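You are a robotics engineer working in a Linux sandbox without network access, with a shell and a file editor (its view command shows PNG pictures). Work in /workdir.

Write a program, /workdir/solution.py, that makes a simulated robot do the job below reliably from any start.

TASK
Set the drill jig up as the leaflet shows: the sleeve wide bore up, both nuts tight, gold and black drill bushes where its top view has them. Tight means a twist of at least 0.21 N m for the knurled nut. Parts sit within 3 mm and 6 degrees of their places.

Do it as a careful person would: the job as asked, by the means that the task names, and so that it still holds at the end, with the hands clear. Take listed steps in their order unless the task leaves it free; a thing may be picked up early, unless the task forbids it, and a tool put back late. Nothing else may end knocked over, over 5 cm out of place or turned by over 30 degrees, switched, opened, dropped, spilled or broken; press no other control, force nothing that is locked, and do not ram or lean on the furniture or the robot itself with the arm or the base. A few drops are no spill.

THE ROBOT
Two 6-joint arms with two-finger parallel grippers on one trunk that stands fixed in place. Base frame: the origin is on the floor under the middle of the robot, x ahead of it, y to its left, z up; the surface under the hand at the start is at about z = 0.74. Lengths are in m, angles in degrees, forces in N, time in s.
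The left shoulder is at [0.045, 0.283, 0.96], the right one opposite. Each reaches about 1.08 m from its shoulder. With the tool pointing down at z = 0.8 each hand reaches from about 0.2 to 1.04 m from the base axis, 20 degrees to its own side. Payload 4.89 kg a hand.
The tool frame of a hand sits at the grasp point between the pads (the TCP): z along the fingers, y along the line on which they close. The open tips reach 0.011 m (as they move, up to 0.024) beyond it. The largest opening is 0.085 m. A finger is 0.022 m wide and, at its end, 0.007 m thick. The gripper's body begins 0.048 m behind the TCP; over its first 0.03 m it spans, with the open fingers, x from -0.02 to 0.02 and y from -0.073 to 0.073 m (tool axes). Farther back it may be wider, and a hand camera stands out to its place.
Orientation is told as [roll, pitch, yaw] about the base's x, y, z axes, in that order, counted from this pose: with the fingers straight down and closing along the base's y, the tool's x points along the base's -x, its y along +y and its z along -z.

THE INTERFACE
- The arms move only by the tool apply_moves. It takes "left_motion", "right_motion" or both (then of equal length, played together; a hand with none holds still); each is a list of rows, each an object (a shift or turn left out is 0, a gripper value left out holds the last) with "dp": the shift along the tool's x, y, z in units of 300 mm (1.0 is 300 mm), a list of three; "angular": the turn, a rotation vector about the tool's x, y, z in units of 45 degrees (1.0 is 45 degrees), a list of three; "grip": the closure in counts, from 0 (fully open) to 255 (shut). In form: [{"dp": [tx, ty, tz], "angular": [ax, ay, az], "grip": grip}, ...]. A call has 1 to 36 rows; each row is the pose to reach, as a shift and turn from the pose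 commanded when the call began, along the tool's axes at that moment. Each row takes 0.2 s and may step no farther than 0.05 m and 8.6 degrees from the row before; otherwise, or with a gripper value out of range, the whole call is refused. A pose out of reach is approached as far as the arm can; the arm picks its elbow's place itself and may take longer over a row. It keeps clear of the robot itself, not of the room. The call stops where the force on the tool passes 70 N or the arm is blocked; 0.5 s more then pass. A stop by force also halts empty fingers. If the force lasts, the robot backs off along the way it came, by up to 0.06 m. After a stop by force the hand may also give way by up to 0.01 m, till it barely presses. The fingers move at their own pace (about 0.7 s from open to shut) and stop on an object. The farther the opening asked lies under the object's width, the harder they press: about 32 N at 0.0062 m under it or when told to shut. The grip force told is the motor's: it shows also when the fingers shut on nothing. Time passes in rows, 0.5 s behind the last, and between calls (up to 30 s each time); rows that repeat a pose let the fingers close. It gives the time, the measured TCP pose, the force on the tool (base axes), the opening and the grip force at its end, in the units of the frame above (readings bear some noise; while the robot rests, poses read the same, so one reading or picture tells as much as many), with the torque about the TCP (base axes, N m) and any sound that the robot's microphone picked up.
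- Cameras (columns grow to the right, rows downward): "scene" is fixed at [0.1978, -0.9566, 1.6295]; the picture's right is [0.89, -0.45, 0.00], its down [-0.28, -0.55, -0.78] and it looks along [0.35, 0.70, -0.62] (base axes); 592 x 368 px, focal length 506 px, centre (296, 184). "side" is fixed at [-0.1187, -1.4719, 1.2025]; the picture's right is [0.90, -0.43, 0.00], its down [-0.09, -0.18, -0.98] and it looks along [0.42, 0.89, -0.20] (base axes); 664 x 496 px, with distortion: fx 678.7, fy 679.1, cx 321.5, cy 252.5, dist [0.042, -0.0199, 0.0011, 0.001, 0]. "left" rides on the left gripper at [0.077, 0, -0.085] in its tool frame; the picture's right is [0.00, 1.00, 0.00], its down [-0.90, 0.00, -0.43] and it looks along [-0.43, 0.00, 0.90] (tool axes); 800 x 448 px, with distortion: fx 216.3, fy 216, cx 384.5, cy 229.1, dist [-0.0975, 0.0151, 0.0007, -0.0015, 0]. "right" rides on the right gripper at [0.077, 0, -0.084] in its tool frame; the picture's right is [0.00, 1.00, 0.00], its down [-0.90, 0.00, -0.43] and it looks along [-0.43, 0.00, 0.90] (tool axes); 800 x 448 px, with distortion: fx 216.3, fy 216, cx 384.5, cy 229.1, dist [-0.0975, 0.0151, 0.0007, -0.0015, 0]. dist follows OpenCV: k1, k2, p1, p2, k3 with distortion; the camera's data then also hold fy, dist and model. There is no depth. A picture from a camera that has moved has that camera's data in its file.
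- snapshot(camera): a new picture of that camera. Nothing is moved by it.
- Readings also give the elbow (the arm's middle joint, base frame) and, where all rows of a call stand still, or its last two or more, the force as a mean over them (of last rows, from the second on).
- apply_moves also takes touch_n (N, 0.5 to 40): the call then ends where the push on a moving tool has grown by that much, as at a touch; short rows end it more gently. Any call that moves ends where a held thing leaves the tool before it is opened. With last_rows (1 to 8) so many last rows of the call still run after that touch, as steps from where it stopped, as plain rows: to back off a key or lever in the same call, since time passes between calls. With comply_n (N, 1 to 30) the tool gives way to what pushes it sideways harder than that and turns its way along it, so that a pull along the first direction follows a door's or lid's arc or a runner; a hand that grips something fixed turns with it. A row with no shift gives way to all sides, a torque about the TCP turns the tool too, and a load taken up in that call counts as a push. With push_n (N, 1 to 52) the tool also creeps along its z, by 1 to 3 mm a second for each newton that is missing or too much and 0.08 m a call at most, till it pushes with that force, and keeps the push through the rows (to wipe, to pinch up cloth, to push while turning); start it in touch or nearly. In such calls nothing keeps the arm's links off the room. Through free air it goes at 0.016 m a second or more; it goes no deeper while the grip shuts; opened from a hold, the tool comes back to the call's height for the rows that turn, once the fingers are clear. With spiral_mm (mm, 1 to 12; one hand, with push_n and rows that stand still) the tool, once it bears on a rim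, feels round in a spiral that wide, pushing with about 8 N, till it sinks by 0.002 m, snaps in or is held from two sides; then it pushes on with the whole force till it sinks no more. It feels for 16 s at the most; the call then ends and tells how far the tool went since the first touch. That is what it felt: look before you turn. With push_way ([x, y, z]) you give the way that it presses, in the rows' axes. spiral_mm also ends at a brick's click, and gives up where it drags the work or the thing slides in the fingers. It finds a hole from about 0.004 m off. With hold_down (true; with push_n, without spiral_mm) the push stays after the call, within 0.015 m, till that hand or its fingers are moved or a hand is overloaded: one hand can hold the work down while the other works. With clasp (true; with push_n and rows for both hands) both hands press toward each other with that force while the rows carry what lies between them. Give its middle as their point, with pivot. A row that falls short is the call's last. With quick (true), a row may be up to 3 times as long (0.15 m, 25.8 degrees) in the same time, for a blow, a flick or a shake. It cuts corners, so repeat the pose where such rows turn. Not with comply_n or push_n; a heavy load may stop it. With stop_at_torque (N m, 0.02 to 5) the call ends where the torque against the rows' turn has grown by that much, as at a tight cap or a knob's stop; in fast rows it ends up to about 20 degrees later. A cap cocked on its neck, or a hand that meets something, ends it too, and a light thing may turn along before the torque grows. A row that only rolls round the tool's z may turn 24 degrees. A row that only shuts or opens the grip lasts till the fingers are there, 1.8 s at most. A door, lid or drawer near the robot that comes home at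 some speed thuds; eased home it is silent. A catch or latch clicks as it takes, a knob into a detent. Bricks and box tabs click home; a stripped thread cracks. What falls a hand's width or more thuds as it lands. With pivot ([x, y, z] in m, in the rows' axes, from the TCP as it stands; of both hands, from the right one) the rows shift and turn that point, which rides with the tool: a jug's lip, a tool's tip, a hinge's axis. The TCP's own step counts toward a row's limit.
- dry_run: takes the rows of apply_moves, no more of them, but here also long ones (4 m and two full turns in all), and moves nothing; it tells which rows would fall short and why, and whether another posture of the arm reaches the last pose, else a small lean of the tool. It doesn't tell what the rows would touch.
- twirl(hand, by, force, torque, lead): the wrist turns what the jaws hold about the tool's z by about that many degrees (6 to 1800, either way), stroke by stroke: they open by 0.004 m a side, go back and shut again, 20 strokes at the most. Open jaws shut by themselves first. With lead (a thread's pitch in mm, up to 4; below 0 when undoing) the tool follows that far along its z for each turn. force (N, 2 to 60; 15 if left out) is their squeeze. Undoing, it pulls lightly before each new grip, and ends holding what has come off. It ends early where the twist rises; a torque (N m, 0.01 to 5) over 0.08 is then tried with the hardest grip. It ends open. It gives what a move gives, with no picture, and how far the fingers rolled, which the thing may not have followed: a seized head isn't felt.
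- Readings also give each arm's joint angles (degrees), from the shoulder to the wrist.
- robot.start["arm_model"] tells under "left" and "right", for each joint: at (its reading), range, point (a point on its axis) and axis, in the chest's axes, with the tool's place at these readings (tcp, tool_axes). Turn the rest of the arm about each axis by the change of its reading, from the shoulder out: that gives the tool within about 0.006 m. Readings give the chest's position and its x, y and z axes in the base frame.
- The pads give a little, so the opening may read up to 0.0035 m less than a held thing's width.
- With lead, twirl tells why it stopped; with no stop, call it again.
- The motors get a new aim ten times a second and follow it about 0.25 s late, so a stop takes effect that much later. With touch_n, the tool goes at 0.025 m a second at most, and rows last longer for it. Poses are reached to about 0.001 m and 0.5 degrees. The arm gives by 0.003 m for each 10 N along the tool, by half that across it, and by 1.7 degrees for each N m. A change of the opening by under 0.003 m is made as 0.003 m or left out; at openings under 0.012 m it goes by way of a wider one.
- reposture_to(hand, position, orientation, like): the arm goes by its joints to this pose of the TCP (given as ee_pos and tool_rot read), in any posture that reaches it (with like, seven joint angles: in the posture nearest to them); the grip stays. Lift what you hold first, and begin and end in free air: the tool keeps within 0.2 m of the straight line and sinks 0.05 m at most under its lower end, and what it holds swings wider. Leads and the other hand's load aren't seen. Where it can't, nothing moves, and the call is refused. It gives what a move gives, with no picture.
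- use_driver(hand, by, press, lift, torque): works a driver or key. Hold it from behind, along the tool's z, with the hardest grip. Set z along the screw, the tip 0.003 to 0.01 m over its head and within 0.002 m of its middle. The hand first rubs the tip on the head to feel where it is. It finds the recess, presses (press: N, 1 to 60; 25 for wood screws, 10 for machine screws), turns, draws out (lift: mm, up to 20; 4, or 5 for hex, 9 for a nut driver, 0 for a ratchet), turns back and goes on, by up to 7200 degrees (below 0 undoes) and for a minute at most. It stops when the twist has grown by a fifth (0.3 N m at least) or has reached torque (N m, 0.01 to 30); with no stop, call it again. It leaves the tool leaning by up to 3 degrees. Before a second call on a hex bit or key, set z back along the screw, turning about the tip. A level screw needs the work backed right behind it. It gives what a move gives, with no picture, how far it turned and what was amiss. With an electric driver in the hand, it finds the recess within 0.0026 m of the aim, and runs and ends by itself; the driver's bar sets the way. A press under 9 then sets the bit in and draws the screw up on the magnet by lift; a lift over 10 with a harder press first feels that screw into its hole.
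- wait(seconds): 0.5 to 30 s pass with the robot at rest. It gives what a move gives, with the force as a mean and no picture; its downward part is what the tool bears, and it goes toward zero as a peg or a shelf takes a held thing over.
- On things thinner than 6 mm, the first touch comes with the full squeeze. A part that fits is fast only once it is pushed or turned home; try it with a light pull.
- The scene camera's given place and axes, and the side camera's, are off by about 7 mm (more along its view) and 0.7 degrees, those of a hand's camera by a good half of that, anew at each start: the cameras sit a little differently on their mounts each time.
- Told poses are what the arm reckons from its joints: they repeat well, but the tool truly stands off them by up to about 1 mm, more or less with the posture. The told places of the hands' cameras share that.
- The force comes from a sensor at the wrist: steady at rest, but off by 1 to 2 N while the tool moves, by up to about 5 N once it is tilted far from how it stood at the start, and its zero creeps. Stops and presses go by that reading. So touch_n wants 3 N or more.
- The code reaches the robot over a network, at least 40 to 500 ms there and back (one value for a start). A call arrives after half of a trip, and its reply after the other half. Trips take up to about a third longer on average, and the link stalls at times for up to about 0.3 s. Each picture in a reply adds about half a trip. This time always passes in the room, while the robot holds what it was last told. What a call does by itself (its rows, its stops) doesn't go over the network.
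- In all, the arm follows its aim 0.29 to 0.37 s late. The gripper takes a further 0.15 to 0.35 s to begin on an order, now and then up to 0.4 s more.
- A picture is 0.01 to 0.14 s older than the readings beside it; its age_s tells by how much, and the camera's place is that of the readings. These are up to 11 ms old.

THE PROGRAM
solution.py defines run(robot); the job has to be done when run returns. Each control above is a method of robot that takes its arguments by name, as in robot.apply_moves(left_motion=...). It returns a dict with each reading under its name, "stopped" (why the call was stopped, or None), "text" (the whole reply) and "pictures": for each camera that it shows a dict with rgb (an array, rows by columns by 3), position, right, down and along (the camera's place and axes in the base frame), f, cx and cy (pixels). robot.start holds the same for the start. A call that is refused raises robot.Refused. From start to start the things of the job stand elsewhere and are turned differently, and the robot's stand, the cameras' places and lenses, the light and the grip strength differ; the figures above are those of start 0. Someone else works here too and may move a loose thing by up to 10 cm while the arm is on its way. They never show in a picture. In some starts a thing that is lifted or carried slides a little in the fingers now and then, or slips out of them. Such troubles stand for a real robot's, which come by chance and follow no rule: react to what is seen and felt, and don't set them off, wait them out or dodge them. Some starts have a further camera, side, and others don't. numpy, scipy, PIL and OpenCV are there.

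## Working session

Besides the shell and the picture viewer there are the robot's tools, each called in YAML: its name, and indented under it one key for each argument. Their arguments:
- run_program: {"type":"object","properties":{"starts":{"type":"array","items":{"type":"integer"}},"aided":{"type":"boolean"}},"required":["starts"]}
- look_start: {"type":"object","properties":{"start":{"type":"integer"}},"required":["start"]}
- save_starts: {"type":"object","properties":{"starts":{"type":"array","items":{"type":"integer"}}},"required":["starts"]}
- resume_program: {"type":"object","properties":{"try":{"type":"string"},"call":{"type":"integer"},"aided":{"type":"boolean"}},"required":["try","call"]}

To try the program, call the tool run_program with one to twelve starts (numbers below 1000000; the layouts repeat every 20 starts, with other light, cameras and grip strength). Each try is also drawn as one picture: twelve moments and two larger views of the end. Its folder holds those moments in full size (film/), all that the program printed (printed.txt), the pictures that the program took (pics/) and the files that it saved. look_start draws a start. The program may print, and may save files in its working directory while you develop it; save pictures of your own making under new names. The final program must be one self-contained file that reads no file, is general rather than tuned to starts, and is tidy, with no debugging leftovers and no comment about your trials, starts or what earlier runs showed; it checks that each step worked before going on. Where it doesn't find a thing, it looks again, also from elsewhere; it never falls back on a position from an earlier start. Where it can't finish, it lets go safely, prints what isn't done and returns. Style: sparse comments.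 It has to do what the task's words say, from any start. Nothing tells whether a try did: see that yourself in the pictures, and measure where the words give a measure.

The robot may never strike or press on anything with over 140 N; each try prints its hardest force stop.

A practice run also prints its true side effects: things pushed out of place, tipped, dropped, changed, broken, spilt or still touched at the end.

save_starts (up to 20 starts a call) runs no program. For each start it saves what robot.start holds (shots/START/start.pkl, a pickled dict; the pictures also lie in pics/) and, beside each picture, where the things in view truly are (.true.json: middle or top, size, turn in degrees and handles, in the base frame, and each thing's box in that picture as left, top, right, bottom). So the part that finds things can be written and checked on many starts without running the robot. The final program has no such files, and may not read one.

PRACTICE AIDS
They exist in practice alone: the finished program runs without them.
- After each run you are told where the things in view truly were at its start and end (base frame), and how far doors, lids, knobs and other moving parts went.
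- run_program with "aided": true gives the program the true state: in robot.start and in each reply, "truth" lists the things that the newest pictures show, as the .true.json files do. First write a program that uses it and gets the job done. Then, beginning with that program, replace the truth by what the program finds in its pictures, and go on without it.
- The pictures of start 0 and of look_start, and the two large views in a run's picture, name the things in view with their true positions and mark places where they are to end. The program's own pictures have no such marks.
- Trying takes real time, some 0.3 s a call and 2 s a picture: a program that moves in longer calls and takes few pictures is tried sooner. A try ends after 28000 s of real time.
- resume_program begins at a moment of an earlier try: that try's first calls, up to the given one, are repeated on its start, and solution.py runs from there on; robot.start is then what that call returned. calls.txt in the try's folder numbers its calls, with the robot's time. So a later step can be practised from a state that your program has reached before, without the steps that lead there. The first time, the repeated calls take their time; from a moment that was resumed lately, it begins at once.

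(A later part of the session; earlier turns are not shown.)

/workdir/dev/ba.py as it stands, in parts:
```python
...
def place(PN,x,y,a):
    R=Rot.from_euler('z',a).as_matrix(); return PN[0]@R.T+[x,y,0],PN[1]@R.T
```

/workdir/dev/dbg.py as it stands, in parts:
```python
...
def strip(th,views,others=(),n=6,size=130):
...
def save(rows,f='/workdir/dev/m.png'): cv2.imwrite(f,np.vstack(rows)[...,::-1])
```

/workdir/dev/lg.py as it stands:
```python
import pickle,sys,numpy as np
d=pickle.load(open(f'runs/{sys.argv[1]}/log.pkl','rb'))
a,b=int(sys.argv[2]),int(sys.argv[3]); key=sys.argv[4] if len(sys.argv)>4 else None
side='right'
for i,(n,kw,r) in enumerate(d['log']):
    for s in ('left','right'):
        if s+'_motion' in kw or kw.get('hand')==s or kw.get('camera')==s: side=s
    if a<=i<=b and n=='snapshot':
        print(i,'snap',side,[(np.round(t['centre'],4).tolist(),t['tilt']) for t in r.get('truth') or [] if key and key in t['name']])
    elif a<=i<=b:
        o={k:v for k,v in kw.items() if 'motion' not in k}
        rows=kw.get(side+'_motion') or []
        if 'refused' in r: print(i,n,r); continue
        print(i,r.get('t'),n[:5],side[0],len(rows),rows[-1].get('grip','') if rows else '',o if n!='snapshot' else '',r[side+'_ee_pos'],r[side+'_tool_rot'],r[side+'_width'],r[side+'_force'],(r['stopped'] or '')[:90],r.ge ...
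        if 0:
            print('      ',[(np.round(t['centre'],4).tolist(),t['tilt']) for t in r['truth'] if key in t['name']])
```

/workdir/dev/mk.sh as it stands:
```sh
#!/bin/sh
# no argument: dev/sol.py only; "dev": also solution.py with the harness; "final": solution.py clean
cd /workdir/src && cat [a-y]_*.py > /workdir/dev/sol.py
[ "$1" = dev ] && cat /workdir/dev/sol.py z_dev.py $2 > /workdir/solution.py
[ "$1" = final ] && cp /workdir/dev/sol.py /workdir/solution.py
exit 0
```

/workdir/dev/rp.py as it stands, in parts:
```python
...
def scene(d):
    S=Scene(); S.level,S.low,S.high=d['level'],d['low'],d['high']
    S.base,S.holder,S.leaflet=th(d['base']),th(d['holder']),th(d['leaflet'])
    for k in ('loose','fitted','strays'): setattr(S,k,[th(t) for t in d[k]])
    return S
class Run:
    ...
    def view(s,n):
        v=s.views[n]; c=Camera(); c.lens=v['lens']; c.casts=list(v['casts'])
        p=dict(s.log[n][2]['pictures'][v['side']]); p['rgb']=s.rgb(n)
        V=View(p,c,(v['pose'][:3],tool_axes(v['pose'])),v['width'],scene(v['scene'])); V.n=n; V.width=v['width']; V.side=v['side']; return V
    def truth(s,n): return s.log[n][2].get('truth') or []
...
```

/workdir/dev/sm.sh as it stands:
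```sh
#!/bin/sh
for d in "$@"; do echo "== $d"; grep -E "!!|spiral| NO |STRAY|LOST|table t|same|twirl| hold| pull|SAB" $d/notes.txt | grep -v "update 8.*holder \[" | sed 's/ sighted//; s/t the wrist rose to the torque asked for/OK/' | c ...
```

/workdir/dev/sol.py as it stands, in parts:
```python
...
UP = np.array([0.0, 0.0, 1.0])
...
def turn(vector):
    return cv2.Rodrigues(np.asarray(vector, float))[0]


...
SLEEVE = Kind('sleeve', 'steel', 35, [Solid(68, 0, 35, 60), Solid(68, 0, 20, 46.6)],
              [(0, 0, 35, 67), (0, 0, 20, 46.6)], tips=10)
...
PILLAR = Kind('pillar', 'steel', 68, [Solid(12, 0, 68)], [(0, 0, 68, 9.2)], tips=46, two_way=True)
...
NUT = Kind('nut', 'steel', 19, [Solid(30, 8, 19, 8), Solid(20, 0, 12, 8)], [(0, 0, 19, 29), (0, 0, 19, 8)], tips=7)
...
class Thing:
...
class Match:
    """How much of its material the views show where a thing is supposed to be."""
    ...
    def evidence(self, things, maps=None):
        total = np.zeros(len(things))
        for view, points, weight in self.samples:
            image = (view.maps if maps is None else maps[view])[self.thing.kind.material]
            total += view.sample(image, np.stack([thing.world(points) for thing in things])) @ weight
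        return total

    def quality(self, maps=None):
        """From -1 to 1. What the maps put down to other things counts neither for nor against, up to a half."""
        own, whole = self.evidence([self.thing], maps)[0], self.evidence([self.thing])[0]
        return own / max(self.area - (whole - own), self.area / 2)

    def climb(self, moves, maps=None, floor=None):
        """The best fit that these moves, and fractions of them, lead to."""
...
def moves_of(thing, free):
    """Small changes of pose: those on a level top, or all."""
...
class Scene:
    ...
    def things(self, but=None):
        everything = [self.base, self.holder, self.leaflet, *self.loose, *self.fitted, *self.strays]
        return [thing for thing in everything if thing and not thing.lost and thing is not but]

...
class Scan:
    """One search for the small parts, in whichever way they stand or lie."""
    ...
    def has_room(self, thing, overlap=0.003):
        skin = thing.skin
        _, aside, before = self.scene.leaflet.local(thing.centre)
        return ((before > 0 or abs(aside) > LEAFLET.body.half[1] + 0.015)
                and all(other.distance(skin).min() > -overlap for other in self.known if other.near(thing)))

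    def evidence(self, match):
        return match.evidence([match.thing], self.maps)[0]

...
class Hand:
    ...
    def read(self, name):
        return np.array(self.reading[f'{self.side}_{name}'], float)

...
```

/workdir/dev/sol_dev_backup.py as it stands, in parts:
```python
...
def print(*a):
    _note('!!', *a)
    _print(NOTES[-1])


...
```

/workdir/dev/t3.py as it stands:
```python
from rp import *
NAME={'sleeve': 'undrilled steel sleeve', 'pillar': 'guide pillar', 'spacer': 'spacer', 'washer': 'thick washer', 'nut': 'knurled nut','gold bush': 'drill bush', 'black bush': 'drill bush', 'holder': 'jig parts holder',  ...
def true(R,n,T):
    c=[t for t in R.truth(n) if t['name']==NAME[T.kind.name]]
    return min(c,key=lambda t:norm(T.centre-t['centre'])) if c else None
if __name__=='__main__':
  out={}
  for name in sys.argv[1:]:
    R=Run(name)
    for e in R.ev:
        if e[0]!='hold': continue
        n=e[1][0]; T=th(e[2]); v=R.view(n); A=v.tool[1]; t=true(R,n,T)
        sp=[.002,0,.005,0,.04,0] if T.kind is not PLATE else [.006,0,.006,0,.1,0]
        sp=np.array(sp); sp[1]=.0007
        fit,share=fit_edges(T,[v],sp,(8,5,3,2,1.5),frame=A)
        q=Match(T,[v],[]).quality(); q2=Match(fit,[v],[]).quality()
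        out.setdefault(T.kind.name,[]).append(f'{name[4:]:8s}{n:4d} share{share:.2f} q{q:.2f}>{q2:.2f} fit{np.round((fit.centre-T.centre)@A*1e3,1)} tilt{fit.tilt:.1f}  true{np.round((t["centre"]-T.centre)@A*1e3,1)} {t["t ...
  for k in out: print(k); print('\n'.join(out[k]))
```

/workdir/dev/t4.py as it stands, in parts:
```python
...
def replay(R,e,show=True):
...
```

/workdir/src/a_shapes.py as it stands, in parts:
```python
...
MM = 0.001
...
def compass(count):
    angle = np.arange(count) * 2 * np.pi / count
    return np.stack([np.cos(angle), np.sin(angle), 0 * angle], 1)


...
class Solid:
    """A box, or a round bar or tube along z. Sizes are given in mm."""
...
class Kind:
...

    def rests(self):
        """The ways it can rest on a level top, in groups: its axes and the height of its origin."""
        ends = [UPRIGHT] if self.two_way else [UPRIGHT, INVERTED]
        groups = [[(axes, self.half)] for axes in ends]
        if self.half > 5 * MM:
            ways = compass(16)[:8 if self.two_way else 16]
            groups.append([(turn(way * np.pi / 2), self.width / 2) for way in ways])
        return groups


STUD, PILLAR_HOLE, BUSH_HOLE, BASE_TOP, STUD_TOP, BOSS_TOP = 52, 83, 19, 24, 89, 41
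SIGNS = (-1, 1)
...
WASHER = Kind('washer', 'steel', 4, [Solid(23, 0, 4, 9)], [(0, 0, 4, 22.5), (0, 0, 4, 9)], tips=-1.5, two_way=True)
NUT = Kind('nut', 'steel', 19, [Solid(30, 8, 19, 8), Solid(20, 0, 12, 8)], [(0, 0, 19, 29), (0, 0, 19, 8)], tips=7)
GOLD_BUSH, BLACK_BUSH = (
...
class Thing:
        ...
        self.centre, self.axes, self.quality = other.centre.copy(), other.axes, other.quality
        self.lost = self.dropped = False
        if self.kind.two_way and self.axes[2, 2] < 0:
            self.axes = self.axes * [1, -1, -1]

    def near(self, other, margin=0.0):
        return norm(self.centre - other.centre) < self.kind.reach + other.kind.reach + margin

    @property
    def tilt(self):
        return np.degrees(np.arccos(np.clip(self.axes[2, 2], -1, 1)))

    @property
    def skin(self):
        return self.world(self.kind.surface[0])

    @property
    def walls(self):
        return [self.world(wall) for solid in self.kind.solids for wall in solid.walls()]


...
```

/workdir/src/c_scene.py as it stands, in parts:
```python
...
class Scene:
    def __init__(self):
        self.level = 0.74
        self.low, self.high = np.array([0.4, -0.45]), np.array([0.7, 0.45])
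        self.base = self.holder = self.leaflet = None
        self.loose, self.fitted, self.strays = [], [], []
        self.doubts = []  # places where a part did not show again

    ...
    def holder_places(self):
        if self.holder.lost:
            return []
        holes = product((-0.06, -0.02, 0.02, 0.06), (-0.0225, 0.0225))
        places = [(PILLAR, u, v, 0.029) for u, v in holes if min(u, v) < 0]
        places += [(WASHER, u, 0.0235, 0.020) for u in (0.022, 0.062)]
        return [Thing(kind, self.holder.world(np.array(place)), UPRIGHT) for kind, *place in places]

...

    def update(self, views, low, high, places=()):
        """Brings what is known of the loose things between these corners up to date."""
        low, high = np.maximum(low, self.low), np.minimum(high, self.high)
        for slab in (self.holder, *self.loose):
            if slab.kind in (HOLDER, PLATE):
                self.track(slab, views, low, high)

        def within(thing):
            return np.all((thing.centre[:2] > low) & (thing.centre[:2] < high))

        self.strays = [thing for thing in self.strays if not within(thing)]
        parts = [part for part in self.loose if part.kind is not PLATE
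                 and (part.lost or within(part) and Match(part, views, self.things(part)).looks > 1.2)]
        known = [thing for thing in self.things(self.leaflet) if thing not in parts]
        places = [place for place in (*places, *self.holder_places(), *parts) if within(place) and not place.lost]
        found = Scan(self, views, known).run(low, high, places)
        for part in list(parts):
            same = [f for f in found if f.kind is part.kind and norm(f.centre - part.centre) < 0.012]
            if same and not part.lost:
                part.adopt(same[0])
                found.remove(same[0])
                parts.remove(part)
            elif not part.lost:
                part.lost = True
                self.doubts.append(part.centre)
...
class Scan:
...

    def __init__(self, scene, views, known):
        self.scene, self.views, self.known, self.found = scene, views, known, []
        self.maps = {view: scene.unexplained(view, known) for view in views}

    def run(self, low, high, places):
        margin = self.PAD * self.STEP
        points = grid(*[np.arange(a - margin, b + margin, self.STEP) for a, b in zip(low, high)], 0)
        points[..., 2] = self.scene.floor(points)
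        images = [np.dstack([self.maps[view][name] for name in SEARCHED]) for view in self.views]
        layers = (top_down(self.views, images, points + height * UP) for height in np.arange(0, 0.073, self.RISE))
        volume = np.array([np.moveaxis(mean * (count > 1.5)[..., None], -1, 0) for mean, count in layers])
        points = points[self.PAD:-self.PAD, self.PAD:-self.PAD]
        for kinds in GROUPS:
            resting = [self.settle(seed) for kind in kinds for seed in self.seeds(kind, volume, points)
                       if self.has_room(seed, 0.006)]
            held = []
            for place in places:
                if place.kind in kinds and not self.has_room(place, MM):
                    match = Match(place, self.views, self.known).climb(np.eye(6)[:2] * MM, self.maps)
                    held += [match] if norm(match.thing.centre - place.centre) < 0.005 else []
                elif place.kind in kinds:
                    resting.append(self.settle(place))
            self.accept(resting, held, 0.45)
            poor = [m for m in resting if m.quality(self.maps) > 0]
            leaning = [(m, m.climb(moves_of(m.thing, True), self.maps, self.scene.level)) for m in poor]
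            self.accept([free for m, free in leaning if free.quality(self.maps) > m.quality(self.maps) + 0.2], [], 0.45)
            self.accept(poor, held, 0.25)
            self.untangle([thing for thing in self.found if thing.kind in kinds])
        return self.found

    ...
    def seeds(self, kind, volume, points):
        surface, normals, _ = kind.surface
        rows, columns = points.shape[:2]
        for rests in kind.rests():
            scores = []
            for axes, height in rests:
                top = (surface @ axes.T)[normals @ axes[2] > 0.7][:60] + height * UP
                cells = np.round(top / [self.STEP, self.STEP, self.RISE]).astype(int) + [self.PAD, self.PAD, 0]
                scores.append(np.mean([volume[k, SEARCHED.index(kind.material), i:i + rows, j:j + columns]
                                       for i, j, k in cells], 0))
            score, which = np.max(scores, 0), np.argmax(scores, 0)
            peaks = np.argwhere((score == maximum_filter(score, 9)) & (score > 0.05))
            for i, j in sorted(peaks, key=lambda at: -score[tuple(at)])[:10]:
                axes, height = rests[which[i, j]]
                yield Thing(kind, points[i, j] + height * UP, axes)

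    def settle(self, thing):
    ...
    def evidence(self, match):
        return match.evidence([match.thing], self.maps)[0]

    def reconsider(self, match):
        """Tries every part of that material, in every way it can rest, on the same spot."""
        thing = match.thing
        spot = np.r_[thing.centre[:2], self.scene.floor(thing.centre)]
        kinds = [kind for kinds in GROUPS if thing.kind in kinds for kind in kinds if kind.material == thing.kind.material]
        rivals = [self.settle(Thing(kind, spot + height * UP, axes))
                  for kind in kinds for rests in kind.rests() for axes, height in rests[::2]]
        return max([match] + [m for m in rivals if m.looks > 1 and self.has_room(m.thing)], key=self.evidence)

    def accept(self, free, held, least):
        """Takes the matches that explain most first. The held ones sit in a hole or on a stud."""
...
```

View /workdir/dev/m.png

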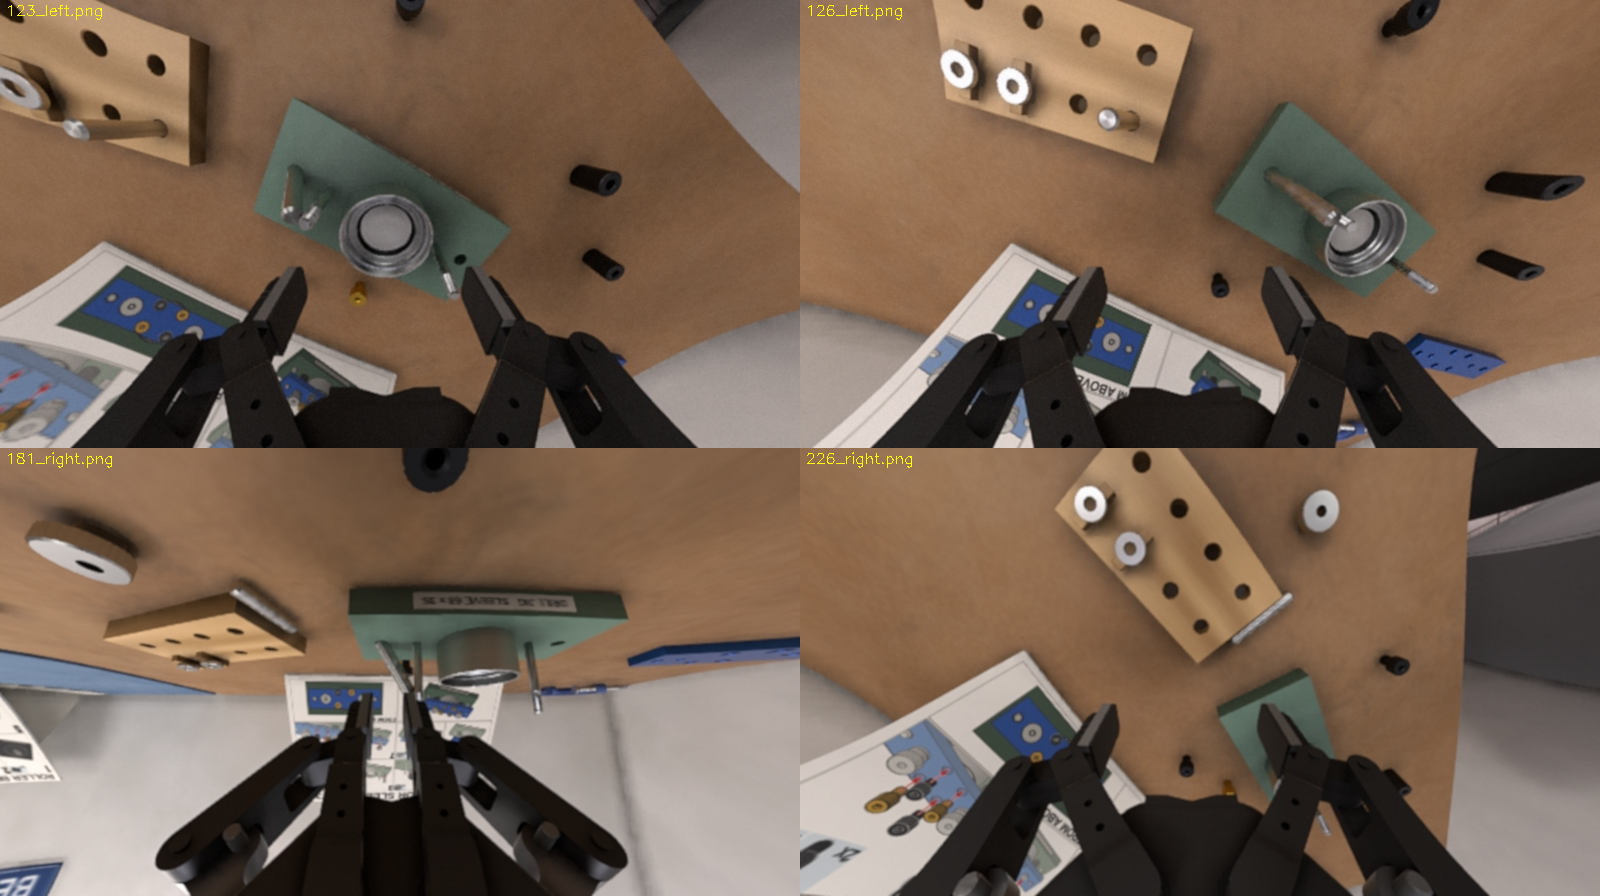

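```bash
cd /workdir && grep -H "slipped\|slid" runs/00[3-9]_*/printed.txt runs/010_*/printed.txt | cut -c1-140; python3 dev/lg.py 010_start2 143 150 | cut -c1-200;  python3 dev/lg.py 010_start6 226 233 | cut -c1-200; sed -n '/#329/,$p' runs/012_start16/notes.txt | cut -c1-170 | head -40
```

```text
runs/007_start0/printed.txt:#291 781s !! Trying again: the nut slipped from the fingers.
runs/007_start0/printed.txt:#307 807s !! Trying again: the nut slipped from the fingers.
runs/008_start6/printed.txt:#130 306s !! Trying again: the spacer slipped from the fingers.
runs/008_start6/printed.txt:#152 349s !! Trying again: the spacer slipped from the fingers.
runs/008_start6/printed.txt:#296 661s !! Trying again: the nut slipped from the fingers.
runs/010_start2/printed.txt:#148 282s !! Trying again: the spacer slipped from the fingers.
runs/010_start6/printed.txt:#232 539s !! Trying again: the nut slipped from the fingers.
143 273.6 apply l 2  {} [0.4497, 0.1686, 0.8144] [0.2, -0.3, -60.1] 0.0349 [0.4, -0.3, 0.5]   
144 274.8 apply l 2  {} [0.4509, 0.168, 0.8136] [0.0, 0.1, -60.1] 0.0349 [-0.2, -0.4, 0.5]   
145 275.9 apply l 2  {} [0.4502, 0.1671, 0.8135] [0.0, 0.1, -60.1] 0.0349 [0.2, -0.2, 0.6]   
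146 279.2 apply l 13  {'touch_n': 6} [0.4506, 0.1679, 0.7799] [0.0, 0.1, -60.1] 0.0349 [-0.1, -0.1, 0.9]   
147 280.6 apply l 1 255 {} [0.4505, 0.1679, 0.7798] [0.0, 0.1, -59.6] 0.022 [-0.5, 0.6, 0.9]   
148 282.4 apply l 5  {'touch_n': 25} [0.4505, 0.1678, 0.7999] [0.0, 0.1, -59.6] 0.0 [0.2, -0.4, -0.1] stopped in row 5 (left hand): the held thing left the tool; the commanded pose is now the   
149 283.9 wait l 0  {'seconds': 1} [0.4504, 0.1678, 0.7997] [0.0, 0.1, -59.6] 0.0 [0.4, -0.6, -0.2]   
150 285.5 wait l 0  {'seconds': 1} [0.4504, 0.1678, 0.7997] [0.0, 0.1, -59.6] 0.0 [0.1, -0.5, 0.0]   
226 526.3 apply r 2  {} [0.3403, -0.1766, 0.8047] [0.4, -0.1, 14.9] 0.0427 [0.3, 0.2, -0.1]   
227 527.8 apply r 2  {} [0.3418, -0.1756, 0.8055] [-0.1, 0.1, 15.4] 0.0427 [-0.1, 0.1, 0.1]   
228 531.5 apply r 13  {'touch_n': 6} [0.3419, -0.1755, 0.7695] [-0.1, 0.1, 14.9] 0.0427 [0.1, 0.0, 0.1]   
229 533.4 apply r 1 255 {} [0.3418, -0.1756, 0.7694] [-0.1, 0.1, 14.9] 0.0295 [-0.5, -0.1, 2.1]   
230 535.4 apply r 5  {'touch_n': 25} [0.3415, -0.1759, 0.7893] [-0.1, 0.2, 14.9] 0.0295 [0.3, 0.2, -1.4]   
231 536.9 apply r 2  {} [0.3413, -0.1758, 0.8215] [-0.1, 0.0, 14.9] 0.0295 [0.3, 0.1, -1.4]   
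232 538.8 apply r 12  {} [0.3846, -0.0924, 0.8538] [-0.2, 0.0, 14.9] 0.0 [0.5, 0.1, -0.1] stopped in row 6 (right hand): the held thing left the tool; the commanded pose is now the  
233 540.8 wait r 0  {'seconds': 1} [0.3845, -0.0925, 0.8536] [-0.1, 0.0, 14.9] 0.0 [0.1, 0.0, -0.3]   
#329 601s  insert
#329 601s !! Trying again: the nut slipped from the fingers.
#336 612s update 2 0.6s nut [0.547, -0.059, 0.749] t0 q0.45
#336 612s PLAN nut q0.45 err[-1.3, 3.6, -2.7] tilt0/32 right [0.0, 0.0, -60.0] [0.0, 0.0, -59.9] seat
#338 617s  sighted nut [-0.6, 0.2, 0.0] err[-1.9, 3.8, -2.7] tilt0/32
#351 648s  insert touch[-0.5, -0.2, 3.9] spiral[-0.3, -8.5, -3.1]
#382 698s  pull 40.7 -4 -1 6 5 5 5 5 12 15 23 20 17 16 16 13 14 15 9 10 16 22 25 22 22 22 20 20 16 15 -1
#382 698s  twirl (60.0, 0.8499, 'the grip shut on nothing')
#382 698s !! Trying again: the right arm did not get there: stopped in row 1 (right hand): the held thing left the tool; the commanded pose is now the measured one.
#391 716s update 2 0.6s nut [0.672, 0.078, 0.749] t0 q0.27; black bush LOST
#395 724s update 2 0.9s nut [0.675, 0.07, 0.755] t90 q0.41; black bush [0.746, 0.027, 0.749] t90 q0.82
#395 724s PLAN nut q0.41 err[1.5, -2.0, 1.8] tilt90/51 left [-0.0, 40.0, 52.2] [0.0, 40.0, 30.0] table t90
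#397 729s  sighted nut NO err[1.5, -2.0, 1.8] tilt90/51
#397 729s !! Trying again: the nut is no longer where it was.
#405 741s update 2 0.9s 
#405 741s PLAN nut q0.34 err[1.1, -2.0, 1.8] tilt90/51 left [-0.0, 40.0, 56.5] [0.0, 40.0, 60.0] table t90
#408 747s  sighted nut NO err[1.1, -2.0, 1.8] tilt90/51
#408 747s !! Trying again: the nut is no longer where it was.
#415 760s update 2 0.4s nut LOST
#421 773s update 2 0.2s 
#421 773s PLAN nut q1.00 err[-0.3, -0.7, -0.7] tilt0/0 right [0.0, 0.0, 0.0] [0.0, 0.0, 0.1] seat
#426 779s  sighted nut [-0.2, 0.1, 0.0] err[-0.5, -0.5, -0.7] tilt0/0
#434 792s SAB nut [490.6, -105.3, 800.1]
#436 795s  insert
#436 795s !! Trying again: the nut slipped from the fingers.
#443 805s update 2 0.3s nut [0.528, -0.083, 0.749] t180 q0.98
#447 810s update 2 0.4s 
#447 810s PLAN nut q0.98 err[-0.1, -0.9, 0.3] tilt180/180 right [0.0, 0.0, 0.0] [0.0, 0.0, 0.0] table t180
#449 816s  sighted nut same err[-0.1, -0.9, 0.3] tilt180/180
#466 843s update 2 0.2s 
#466 843s PLAN nut q0.98 err[-0.7, -0.2, 0.3] tilt180/180 right [0.0, 0.0, 0.0] [0.0, 0.0, 0.0] table t180
#468 849s  sighted nut same err[-0.7, -0.2, 0.3] tilt180/180
#485 876s update 2 0.2s 
#485 876s PLAN nut q0.99 err[-0.5, 0.1, 0.3] tilt180/180 right [0.0, 0.0, 0.0] [0.0, 0.0, 0.0] table t180
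#487 881s  sighted nut same err[-0.5, 0.1, 0.3] tilt180/180
#504 910s update 2 0.3s 
#504 910s PLAN nut q0.98  right [0.0, 0.0, 0.0] [0.0, 0.0, 0.0] table t180
#506 917s  sighted nut same 
#521 942s update 2 0.3s 
#521 942s PLAN nut q0.98 err[-0.5, -0.5, 0.3] tilt180/180 right [0.0, 0.0, 0.0] [0.0, 0.0, 0.0] table t180
```

```bash
cd /workdir/dev && cat > t9.py <<'E'
from t4 import *
from dbg import strip,save
def best_true(kind,t,vs,known,maps):
    out=[]
    for az in np.radians(np.arange(0,360,15)):
        T=Thing(kind,t['centre'],turn(az*UP)@turn([0,np.radians(t['tilt']),0]))
        m=Match(T,vs,known); out.append((m.evidence([T],maps)[0],m.quality(maps),m))
    return max(out,key=lambda o:o[0])
rows=[]
for name,n,kind in (('012_start12',77,SLEEVE),('012_start16',336,NUT),('012_start16',395,NUT),('012_start13',99,PILLAR),('012_start13',169,PILLAR)):
    R=Run(name); e=[e for e in R.ev if e[0]=='update' and e[1][-1]==n][0]
    S=scene(e[5]); vs=[R.view(k) for k in e[1]]
    t=[t for k in e[1] for t in R.truth(k) if t['name']==NAME[kind.name] and 5<t['tilt']<85][0]
    known=[x for x in S.things(S.leaflet) if x.kind is not kind]
    sc=Scan(S,vs,known)
    ev,q,m=best_true(kind,t,vs,known,sc.maps)
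    f=m.climb(moves_of(m.thing,True),sc.maps,S.level)
    print(name,n,t['centre'],t['tilt'],f'true: ev{ev:.0f} q{q:.2f} looks{m.looks:.2f} | climbed ev{sc.evidence(f):.0f} q{f.quality(sc.maps):.2f}',np.round((f.thing.centre-t['centre'])*1e3,1),f'{f.thing.tilt:.0f}',sc.has_room(m.thing))
    rows.append(np.hstack([strip(m.thing,vs,known,2,200),strip(f.thing,vs,known,2,200)]))
save(rows)
E
python3 t9.py
```

```text
012_start12 77 [0.707, -0.01, 0.772] 31 true: ev736 q0.76 looks1.29 | climbed ev836 q0.85 [-1.1  0.  -0.3] 31 True
012_start16 336 [0.548, -0.063, 0.752] 32 true: ev519 q0.89 looks1.92 | climbed ev388 q0.74 [ 0.  -1.5  0.8] 44 True
012_start16 395 [0.674, 0.072, 0.753] 51 true: ev151 q0.44 looks1.73 | climbed ev126 q0.54 [-1.5 -0.4  1.5] 52 True
012_start13 99 [0.688, 0.038, 0.793] 21 true: ev17 q0.49 looks2.00 | climbed ev18 q0.50 [ 0.  -1.5  0. ] 21 False
012_start13 169 [0.692, 0.041, 0.791] 31 true: ev-1 q-0.04 looks1.97 | climbed ev0 q0.01 [ 0.4 -0.4 -1.5] 31 False
```

View /workdir/dev/m.png

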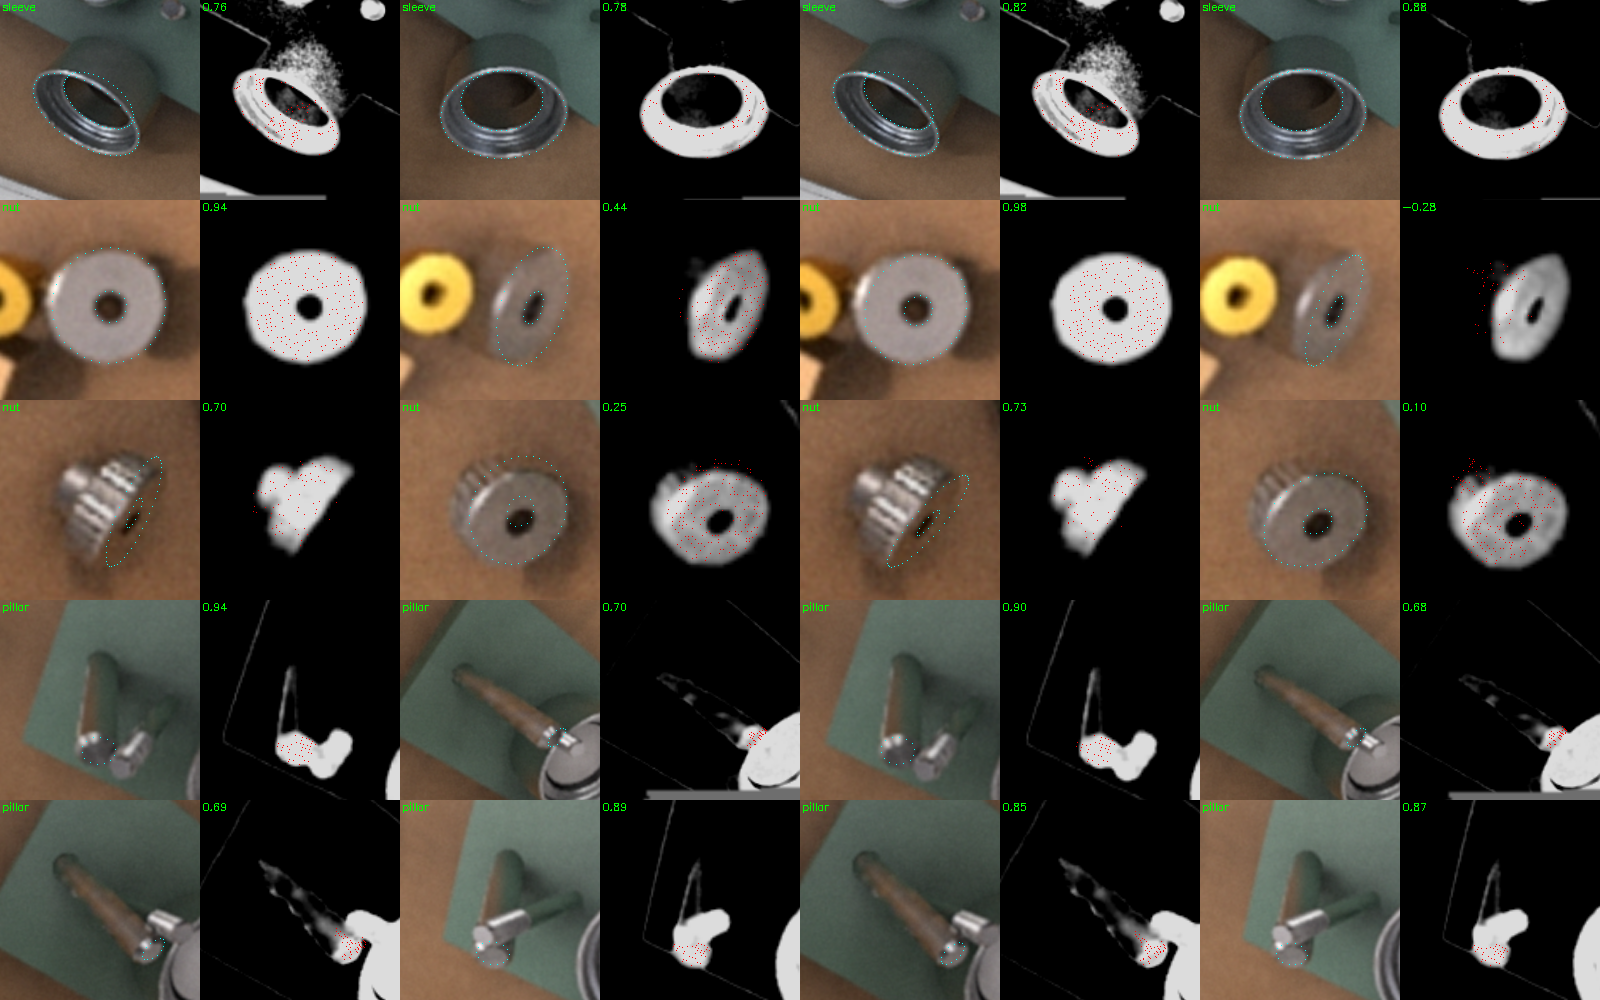

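```bash
cd /workdir && W=150 dev/sm.sh runs/012_start11 runs/012_start18 | grep -v -E "twirl|pull|twist"; python3 dev/lg.py 012_start11 90 96 | cut -c1-200; grep -h PLAN runs/0{07,08,10,12}*/notes.txt | awk '{k=$4; q=$5; if($5=="bush"){q=$6}; sub("q","",q); if(!(k in m)||q<m[k])m[k]=q; if(q<0.7)print $0}' | cut -c1-120 | head -20
```

```text
== runs/012_start11
#68 177s SAB sleeve [597.0, -14.1, 864.6]
#70 181s !! Trying again: the sleeve slipped from the fingers.
#83 205s PLAN sleeve q0.94 err[-0.4, 2.7, 0.0] tilt90/90 left [-0.0, -40.0, -3.5] [0.0, 50.0, 0.0] table t0
#85 212s  sleeve same err[-0.4, 2.7, 0.0] tilt90/90
#95 238s !! Trying again: the left arm did not get there: out of reach.
#154 372s SAB pillar [665.1, -121.2, 862.3]
#156 376s !! Trying again: the pillar slipped from the fingers.
#185 435s PLAN spacer q0.93 err[0.4, 0.5, 0.0] tilt90/90 right [0.0, -40.0, 19.6] [0.0, 50.0, 30.0] table t0
#187 442s  spacer same err[0.4, 0.5, 0.0] tilt90/90
#252 600s SAB plate [637.6, -41.1, 882.3]
#254 604s !! Trying again: the plate slipped from the fingers.
#275 654s SAB washer [678.9, -257.3, 789.0]
#277 658s !! Trying again: the washer slipped from the fingers.
#335 780s SAB nut [570.4, -121.4, 842.2]
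#337 784s !! Trying again: the nut slipped from the fingers.
#348 805s PLAN nut q0.88 err[0.1, 0.9, 0.0] tilt90/90 right [-0.0, -40.0, -50.1] [0.0, 50.0, -45.0] table t0
#350 811s  nut same err[0.1, 0.9, 0.0] tilt90/90
#529 1511s SAB black bush [694.7, -77.6, 852.6]
#531 1514s !! Trying again: the black bush slipped from the fingers.
#563 1593s PLAN black bush q0.83 err[1.2, 1.7, -5.5] tilt90/124 right [0.0, -40.0, 27.4] [0.0, 50.0, -15.0] table t0
#565 1597s  black bush same err[1.2, 1.7, -5.5] tilt90/124
#582 1635s PLAN black bush q0.93 err[0.3, 0.4, -0.5] tilt90/90 right [0.0, -40.0, -12.5] [0.0, 50.0, -15.0] table t0
#584 1639s  black bush same err[0.3, 0.4, -0.5] tilt90/90
== runs/012_start18
#48 106s update 7 5.6s holder [0.711, -0.147, 0.75] t0 q0.00; sleeve [0.547, 0.453, 0.757] t0 q0.93; pillar [0.736, -0.089, 0.779] t0 q0.93; pillar [0
#104 222s SAB pillar [719.5, -29.1, 822.0]
#106 225s !! Trying again: the pillar slipped from the fingers.
#144 301s SAB spacer [633.7, 214.1, 809.0]
#146 305s !! Trying again: the spacer slipped from the fingers.
#153 316s PLAN spacer q0.90 err[0.1, 0.5, -0.3] tilt90/90 left [-0.0, -40.0, -22.5] [0.0, 50.0, 0.0] table t0
#155 323s  spacer same err[0.1, 0.5, -0.3] tilt90/90
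#182 373s SAB spacer [661.7, 281.9, 809.5]
#184 376s !! Trying again: the spacer slipped from the fingers.
#191 390s PLAN spacer q0.90 err[-0.7, 1.2, -0.3] tilt90/90 left [-0.0, 50.0, 36.8] [-0.0, -40.0, 15.0] table t0
#193 396s  spacer same err[-0.7, 1.2, -0.3] tilt90/90
#257 526s  hold err[0.4, 0.0, 4.3] tilt0/0 [-0.5, 0.7, -5.3]
#298 608s SAB washer [695.3, 87.0, 852.4]
#300 612s !! Trying again: the washer slipped from the fingers.
#419 1168s SAB black bush [780.4, -0.4, 803.8]
#421 1171s !! Trying again: the black bush slipped from the fingers.
#428 1184s PLAN black bush q0.84 err[0.4, -0.8, 0.2] tilt90/74 right [-0.0, 0.0, -1.4] [0.0, 0.0, -0.0] table t90
#431 1189s  black bush same err[0.4, -0.8, 0.2] tilt90/74
#447 1219s PLAN black bush q0.87 err[0.9, 0.6, 0.2] tilt90/74 right [-0.0, -40.0, 7.2] [0.0, 50.0, 0.0] table t0
#449 1222s  black bush same err[0.9, 0.6, 0.2] tilt90/74
#498 1320s SAB gold bush [756.5, 96.1, 836.5]
#500 1323s !! Trying again: the gold bush slipped from the fingers.
#507 1334s PLAN gold bush q0.98 err[0.9, 1.1, -0.8] tilt90/90 left [-0.0, 0.0, 1.4] [-0.0, 0.0, 0.0] table t90
#509 1338s  gold bush same err[0.9, 1.1, -0.8] tilt90/90
#525 1369s PLAN gold bush q0.91 err[-0.2, 0.4, 0.2] tilt90/90 left [-0.0, 50.0, 1.4] [0.0, -40.0, 0.0] table t0
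#527 1372s  gold bush same err[-0.2, 0.4, 0.2] tilt90/90
90 224.0 apply l 2  {} [0.5324, 0.0109, 0.8335] [0.0, -40.2, -3.5] 0.068 [1.0, 0.2, -2.8]   
91 229.1 apply l 20  {} [0.7402, 0.3595, 0.7898] [-0.3, 50.0, -0.4] 0.068 [-0.9, -0.2, -5.5]   
92 232.9 apply l 17  {'touch_n': 4} [0.7395, 0.3605, 0.7727] [-0.4, 50.0, -0.4] 0.068 [-0.7, -0.8, -4.1] stopped in row 14 (left hand): the force on the tool changed by as much as was asked; the   
93 234.3 apply l 1  {} [0.7394, 0.3605, 0.7728] [-0.3, 49.9, -0.4] 0.068 [-0.6, -0.4, -5.1]   
94 236.0 apply l 1 30 {} [0.739, 0.3603, 0.773] [0.4, 50.1, 0.2] 0.0749 [-0.7, -0.3, -1.8]   
95 238.4 apply l 6  {} [0.7621, 0.3597, 0.7933] [0.2, 49.8, 0.5] 0.0749 [-0.6, -0.2, -2.1]   
96 240.3 wait l 0  {'seconds': 1} [0.7622, 0.3598, 0.7932] [0.2, 49.8, 0.4] 0.0749 [-0.4, -0.4, -2.1]   
#163 347s PLAN plate q0.00 err[0.1, -0.3, -0.3] tilt0/0 left [0.0, 0.0, 6.5] [0.0, 0.0, 90.0] seat
#197 442s PLAN plate q0.00 err[-0.3, -0.7, -0.3] tilt0/0 left [0.0, 0.0, -0.2] [0.0, 0.0, -90.0] seat
#162 384s PLAN plate q0.00 err[-0.1, 0.1, -0.2] tilt0/0 left [0.0, 0.0, -49.3] [0.0, 0.0, -90.0] seat
#171 310s PLAN plate q0.00 err[-0.1, -0.2, -0.7] tilt0/0 left [0.0, 0.0, 5.4] [0.0, 0.0, 90.0] seat
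#177 340s PLAN plate q0.00 err[-0.2, -0.4, -0.1] tilt0/0 left [0.0, 0.0, 58.2] [0.0, 0.0, 90.0] seat
#183 371s PLAN plate q0.00 err[-0.2, -0.2, -0.2] tilt0/0 left [0.0, 0.0, -18.8] [0.0, 0.0, -90.0] seat
#199 393s PLAN plate q0.00 err[-1.0, 0.3, -0.2] tilt0/0 left [0.0, 0.0, -55.8] [0.0, 0.0, -90.0] seat
#207 459s PLAN plate q0.00 err[-0.2, -0.9, -0.1] tilt0/0 left [0.0, 0.0, -27.6] [0.0, 0.0, -89.9] seat
#162 365s PLAN plate q0.00 err[-0.8, -0.2, -0.6] tilt0/0 left [0.0, 0.0, 83.3] [0.0, 0.0, 89.9] seat
#155 322s PLAN plate q0.00 err[0.1, 0.6, -0.5] tilt0/0 left [0.0, 0.0, 80.7] [0.0, 0.0, 90.0] seat
#160 372s PLAN plate q0.00 err[-1.2, 0.1, -0.5] tilt0/0 left [0.0, 0.0, -79.0] [0.0, 0.0, -90.0] seat
#174 330s PLAN plate q0.00 err[-0.7, -0.6, -0.3] tilt0/0 left [0.0, 0.0, -26.8] [0.0, 0.0, -90.0] seat
#156 363s PLAN plate q0.00 err[-0.8, -0.8, -0.8] tilt0/0 left [0.0, 0.0, 34.4] [0.0, 0.0, 90.0] seat
#163 371s PLAN plate q0.00 err[-0.8, 0.4, -0.0] tilt0/0 left [0.0, 0.0, 80.7] [0.0, 0.0, 89.9] seat
#161 334s PLAN plate q0.00 err[-0.3, 0.3, -0.4] tilt0/0 left [0.0, 0.0, 26.7] [0.0, 0.0, 90.0] seat
#242 575s PLAN plate q0.00 err[-1.0, -1.0, 0.0] tilt0/0 left [0.0, 0.0, -59.2] [0.0, 0.0, -90.0] seat
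#204 389s PLAN plate q0.00 err[0.2, 0.2, -0.2] tilt0/0 left [0.0, 0.0, 18.7] [0.0, 0.0, 90.0] seat
#336 612s PLAN nut q0.45 err[-1.3, 3.6, -2.7] tilt0/32 right [0.0, 0.0, -60.0] [0.0, 0.0, -59.9] seat
#395 724s PLAN nut q0.41 err[1.5, -2.0, 1.8] tilt90/51 left [-0.0, 40.0, 52.2] [0.0, 40.0, 30.0] table t90
#405 741s PLAN nut q0.34 err[1.1, -2.0, 1.8] tilt90/51 left [-0.0, 40.0, 56.5] [0.0, 40.0, 60.0] table t90
```

```bash
cd /workdir && cp -r src src_bak1 && python3 - <<'E'
def rep(a,b):
    global s
    assert s.count(a)==1,(s.count(a),a)
    s=s.replace(a,b)
p='src/a_shapes.py'; s=open(p).read()
a=s.index("    def rests(self):"); b=s.index("STUD, PILLAR_HOLE")
s=s[:a]+'''    def rests(self, leaning=False):
        """The ways it can rest, or also lean, on a level top: for each tilt its axes and the height of its origin."""
        tilts = (0, 180) + (90,) * (self.half > 5 * MM) + (20, 35, 51, 73, 110, 130, 150) * leaning
        for tilt in tilts:
            if tilt <= 90 or not self.two_way:
                sin, cos = np.sin(np.radians(tilt)), np.cos(np.radians(tilt))
                height = max(s.half[0] * sin + s.half[2] * abs(cos) - s.centre[2] * cos for s in self.solids)
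                count = 1 if tilt in (0, 180) else 8 if tilt == 90 and self.two_way else 16
                yield [turn(way * np.radians(tilt)) for way in compass(16)[:count]], height


'''+s[b:]
rep("Solid(20, 0, 12, 8)","Solid(17, 0, 12, 8)")
rep('''    @property
    def skin(self):
        return self.world''','''    @property
    def leans(self):
        return 5 < self.tilt % 90 < 85

    @property
    def span(self):
        """Its width along y, which for a thing in the tool's axes is the width between the fingers."""
        return 2 * self.kind.half if abs(self.axes[1, 2]) > 0.9 else self.kind.width

    @property
    def skin(self):
        return self.world''')
open(p,'w').write(s)

p='src/c_scene.py'; s=open(p).read()
rep('''    def update(self, views, low, high, places=()):
        """Brings what is known of the loose things between these corners up to date."""''','''    def update(self, views, low, high, seated):
        """Updates the loose things between these corners. seated: the parts looked for, as they'd sit on the jig."""''')
rep('''        places = [place for place in (*places, *self.holder_places(), *parts) if within(place) and not place.lost]
        found = Scan(self, views, known).run(low, high, places)
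''','''        places = [place for place in (*seated, *self.holder_places(), *parts) if within(place) and not place.lost]
        found = Scan(self, views, known, {part.kind for part in seated}).run(low, high, places)
''')
rep('''    def __init__(self, scene, views, known):
        self.scene, self.views, self.known, self.found = scene, views, known, []
''','''    def __init__(self, scene, views, known, sought):
        self.scene, self.views, self.known, self.sought, self.found = scene, views, known, sought, []
''')
rep('''            self.accept(resting, held, 0.45)
            poor = [m for m in resting if m.quality(self.maps) > 0]
            leaning = [(m, m.climb(moves_of(m.thing, True), self.maps, self.scene.level)) for m in poor]
            self.accept([free for m, free in leaning if free.quality(self.maps) > m.quality(self.maps) + 0.2], [], 0.45)
            self.accept(poor, held, 0.25)
''','''            for least in (0.45, 0.25):
                self.accept(resting, held, least)
''')
rep('''        for rests in kind.rests():
            scores = []
            for axes, height in rests:
''','''        for turns, height in kind.rests(kind in self.sought):
            scores = []
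            for axes in turns:
''')
rep('''                axes, height = rests[which[i, j]]
                yield Thing(kind, points[i, j] + height * UP, axes)
''','''                yield Thing(kind, points[i, j] + height * UP, turns[which[i, j]])
''')
rep('''        return match.evidence([match.thing], self.maps)[0]
''','''        return match.evidence([match.thing], self.maps)[0] * (0.8 if match.thing.leans else 1)
''')
rep("for kind in kinds for rests in kind.rests() for axes, height in rests[::2]]","for kind in kinds for turns, height in kind.rests() for axes in turns[::2]]")
open(p,'w').write(s)
E
dev/mk.sh; cd dev; cat > t10.py <<'E'
from t4 import *
for name in sys.argv[1:]:
    name,*rng=name.split(':'); a,b=map(int,rng) if rng else (0,9999)
    R=Run(name); t0=time.time(); n=0
    for e in R.ev:
        if e[0]=='update' and a<=e[1][-1]<=b:
            S,vs,o=replay(R,e,bool(rng)); n+=1
            if o: print(name,e[1][-1],len(vs),o[:260])
    print(name,n,f'{time.time()-t0:.0f}s')
E
python3 t10.py 012_start12:77:96 012_start16:336:336 012_start16:391:415 012_start13:99:99 012_start13:169:169 012_start11:563:563 012_start18:428:447
```

```text
Traceback (most recent call last):
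  File "/workdir/dev/t10.py", line 7, in <module>
    S,vs,o=replay(R,e,bool(rng)); n+=1
           ~~~~~~^^^^^^^^^^^^^^^
  File "/workdir/dev/t4.py", line 6, in replay
    S.update(vs,low,high,[th(p) for p in places])
    ~~~~~~~~^^^^^^^^^^^^^^^^^^^^^^^^^^^^^^^^^^^^^
  File "/workdir/dev/sol.py", line 686, in update
    found = Scan(self, views, known, {part.kind for part in seated}).run(low, high, places)
  File "/workdir/dev/sol.py", line 739, in run
    resting = [self.settle(seed) for kind in kinds for seed in self.seeds(kind, volume, points)
                                                               ~~~~~~~~~~^^^^^^^^^^^^^^^^^^^^^^
  File "/workdir/dev/sol.py", line 770, in seeds
    scores.append(np.mean([volume[k, SEARCHED.index(kind.material), i:i + rows, j:j + columns]
                           ~~~~~~^^^^^^^^^^^^^^^^^^^^^^^^^^^^^^^^^^^^^^^^^^^^^^^^^^^^^^^^^^^^^
IndexError: index 19 is out of bounds for axis 0 with size 19
```

```bash
cd /workdir && sed -i 's/np.arange(0, 0.073, self.RISE)/np.arange(0, 0.077, self.RISE)/' src/c_scene.py && dev/mk.sh; cd dev; python3 t10.py 012_start12:77:96 012_start16:336:336 012_start16:391:415 012_start13:99:99 012_start13:169:169 012_start11:563:563 012_start18:428:447
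```

```text
012_start12 77 2  | sleeve 42.3mm t110/31 q0.55
012_start12 96 8  | sleeve 4.0mm t150/31 q0.67 | pillar 1.1mm t0/0 q0.92 | pillar 0.5mm t0/0 q0.63 | spacer 0.6mm t0/0 q0.88 | spacer 0.5mm t0/0 q0.87 | plate 0.3mm t0/0 q0.00 | washer 1.3mm t0/0 q0.63 | washer 1.6mm t0/0 q0.82 | nut 1.8mm t0/0 q0.93 | nut LOST | black bush 1.
012_start12 2 8s
012_start16 336 2  | nut 2.1mm t20/32 q0.64 | gold bush 0.6mm t0/0 q0.92
012_start16 1 1s
012_start16 391 2  | nut 5.5mm t180/51 q0.34 | black bush LOST | gold bush 1.4mm t0/0 q0.96
012_start16 395 2  | nut 3.0mm t90/51 q0.45 | black bush 1.3mm t90/74 q0.82 | gold bush 0.9mm t0/0 q0.73
012_start16 405 2  | nut 2.9mm t90/51 q0.36 | black bush 1.3mm t90/74 q0.82 | gold bush 1.0mm t0/0 q0.44
012_start16 415 2  | nut LOST | black bush 1.4mm t90/74 q0.92 | gold bush 1.0mm t0/0 q0.86
012_start16 4 3s
012_start13 99 2  | pillar LOST | pillar 1.7mm t0/0 q0.80 | gold bush 0.7mm t0/0 q0.84 | gold bush LOST
012_start13 1 0s
012_start13 169 2  | gold bush 0.4mm t0/0 q0.91 | black bush 0.6mm t0/0 q0.71
012_start13 1 0s
012_start11 563 2  | black bush 5.9mm t90/124 q0.83
012_start11 1 0s
012_start18 428 2  | black bush 1.2mm t0/0 q0.91 | gold bush 0.8mm t0/0 q0.98 | black bush 0.9mm t90/74 q0.84
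012_start18 447 2  | black bush 1.1mm t90/74 q0.87
012_start18 2 2s
```

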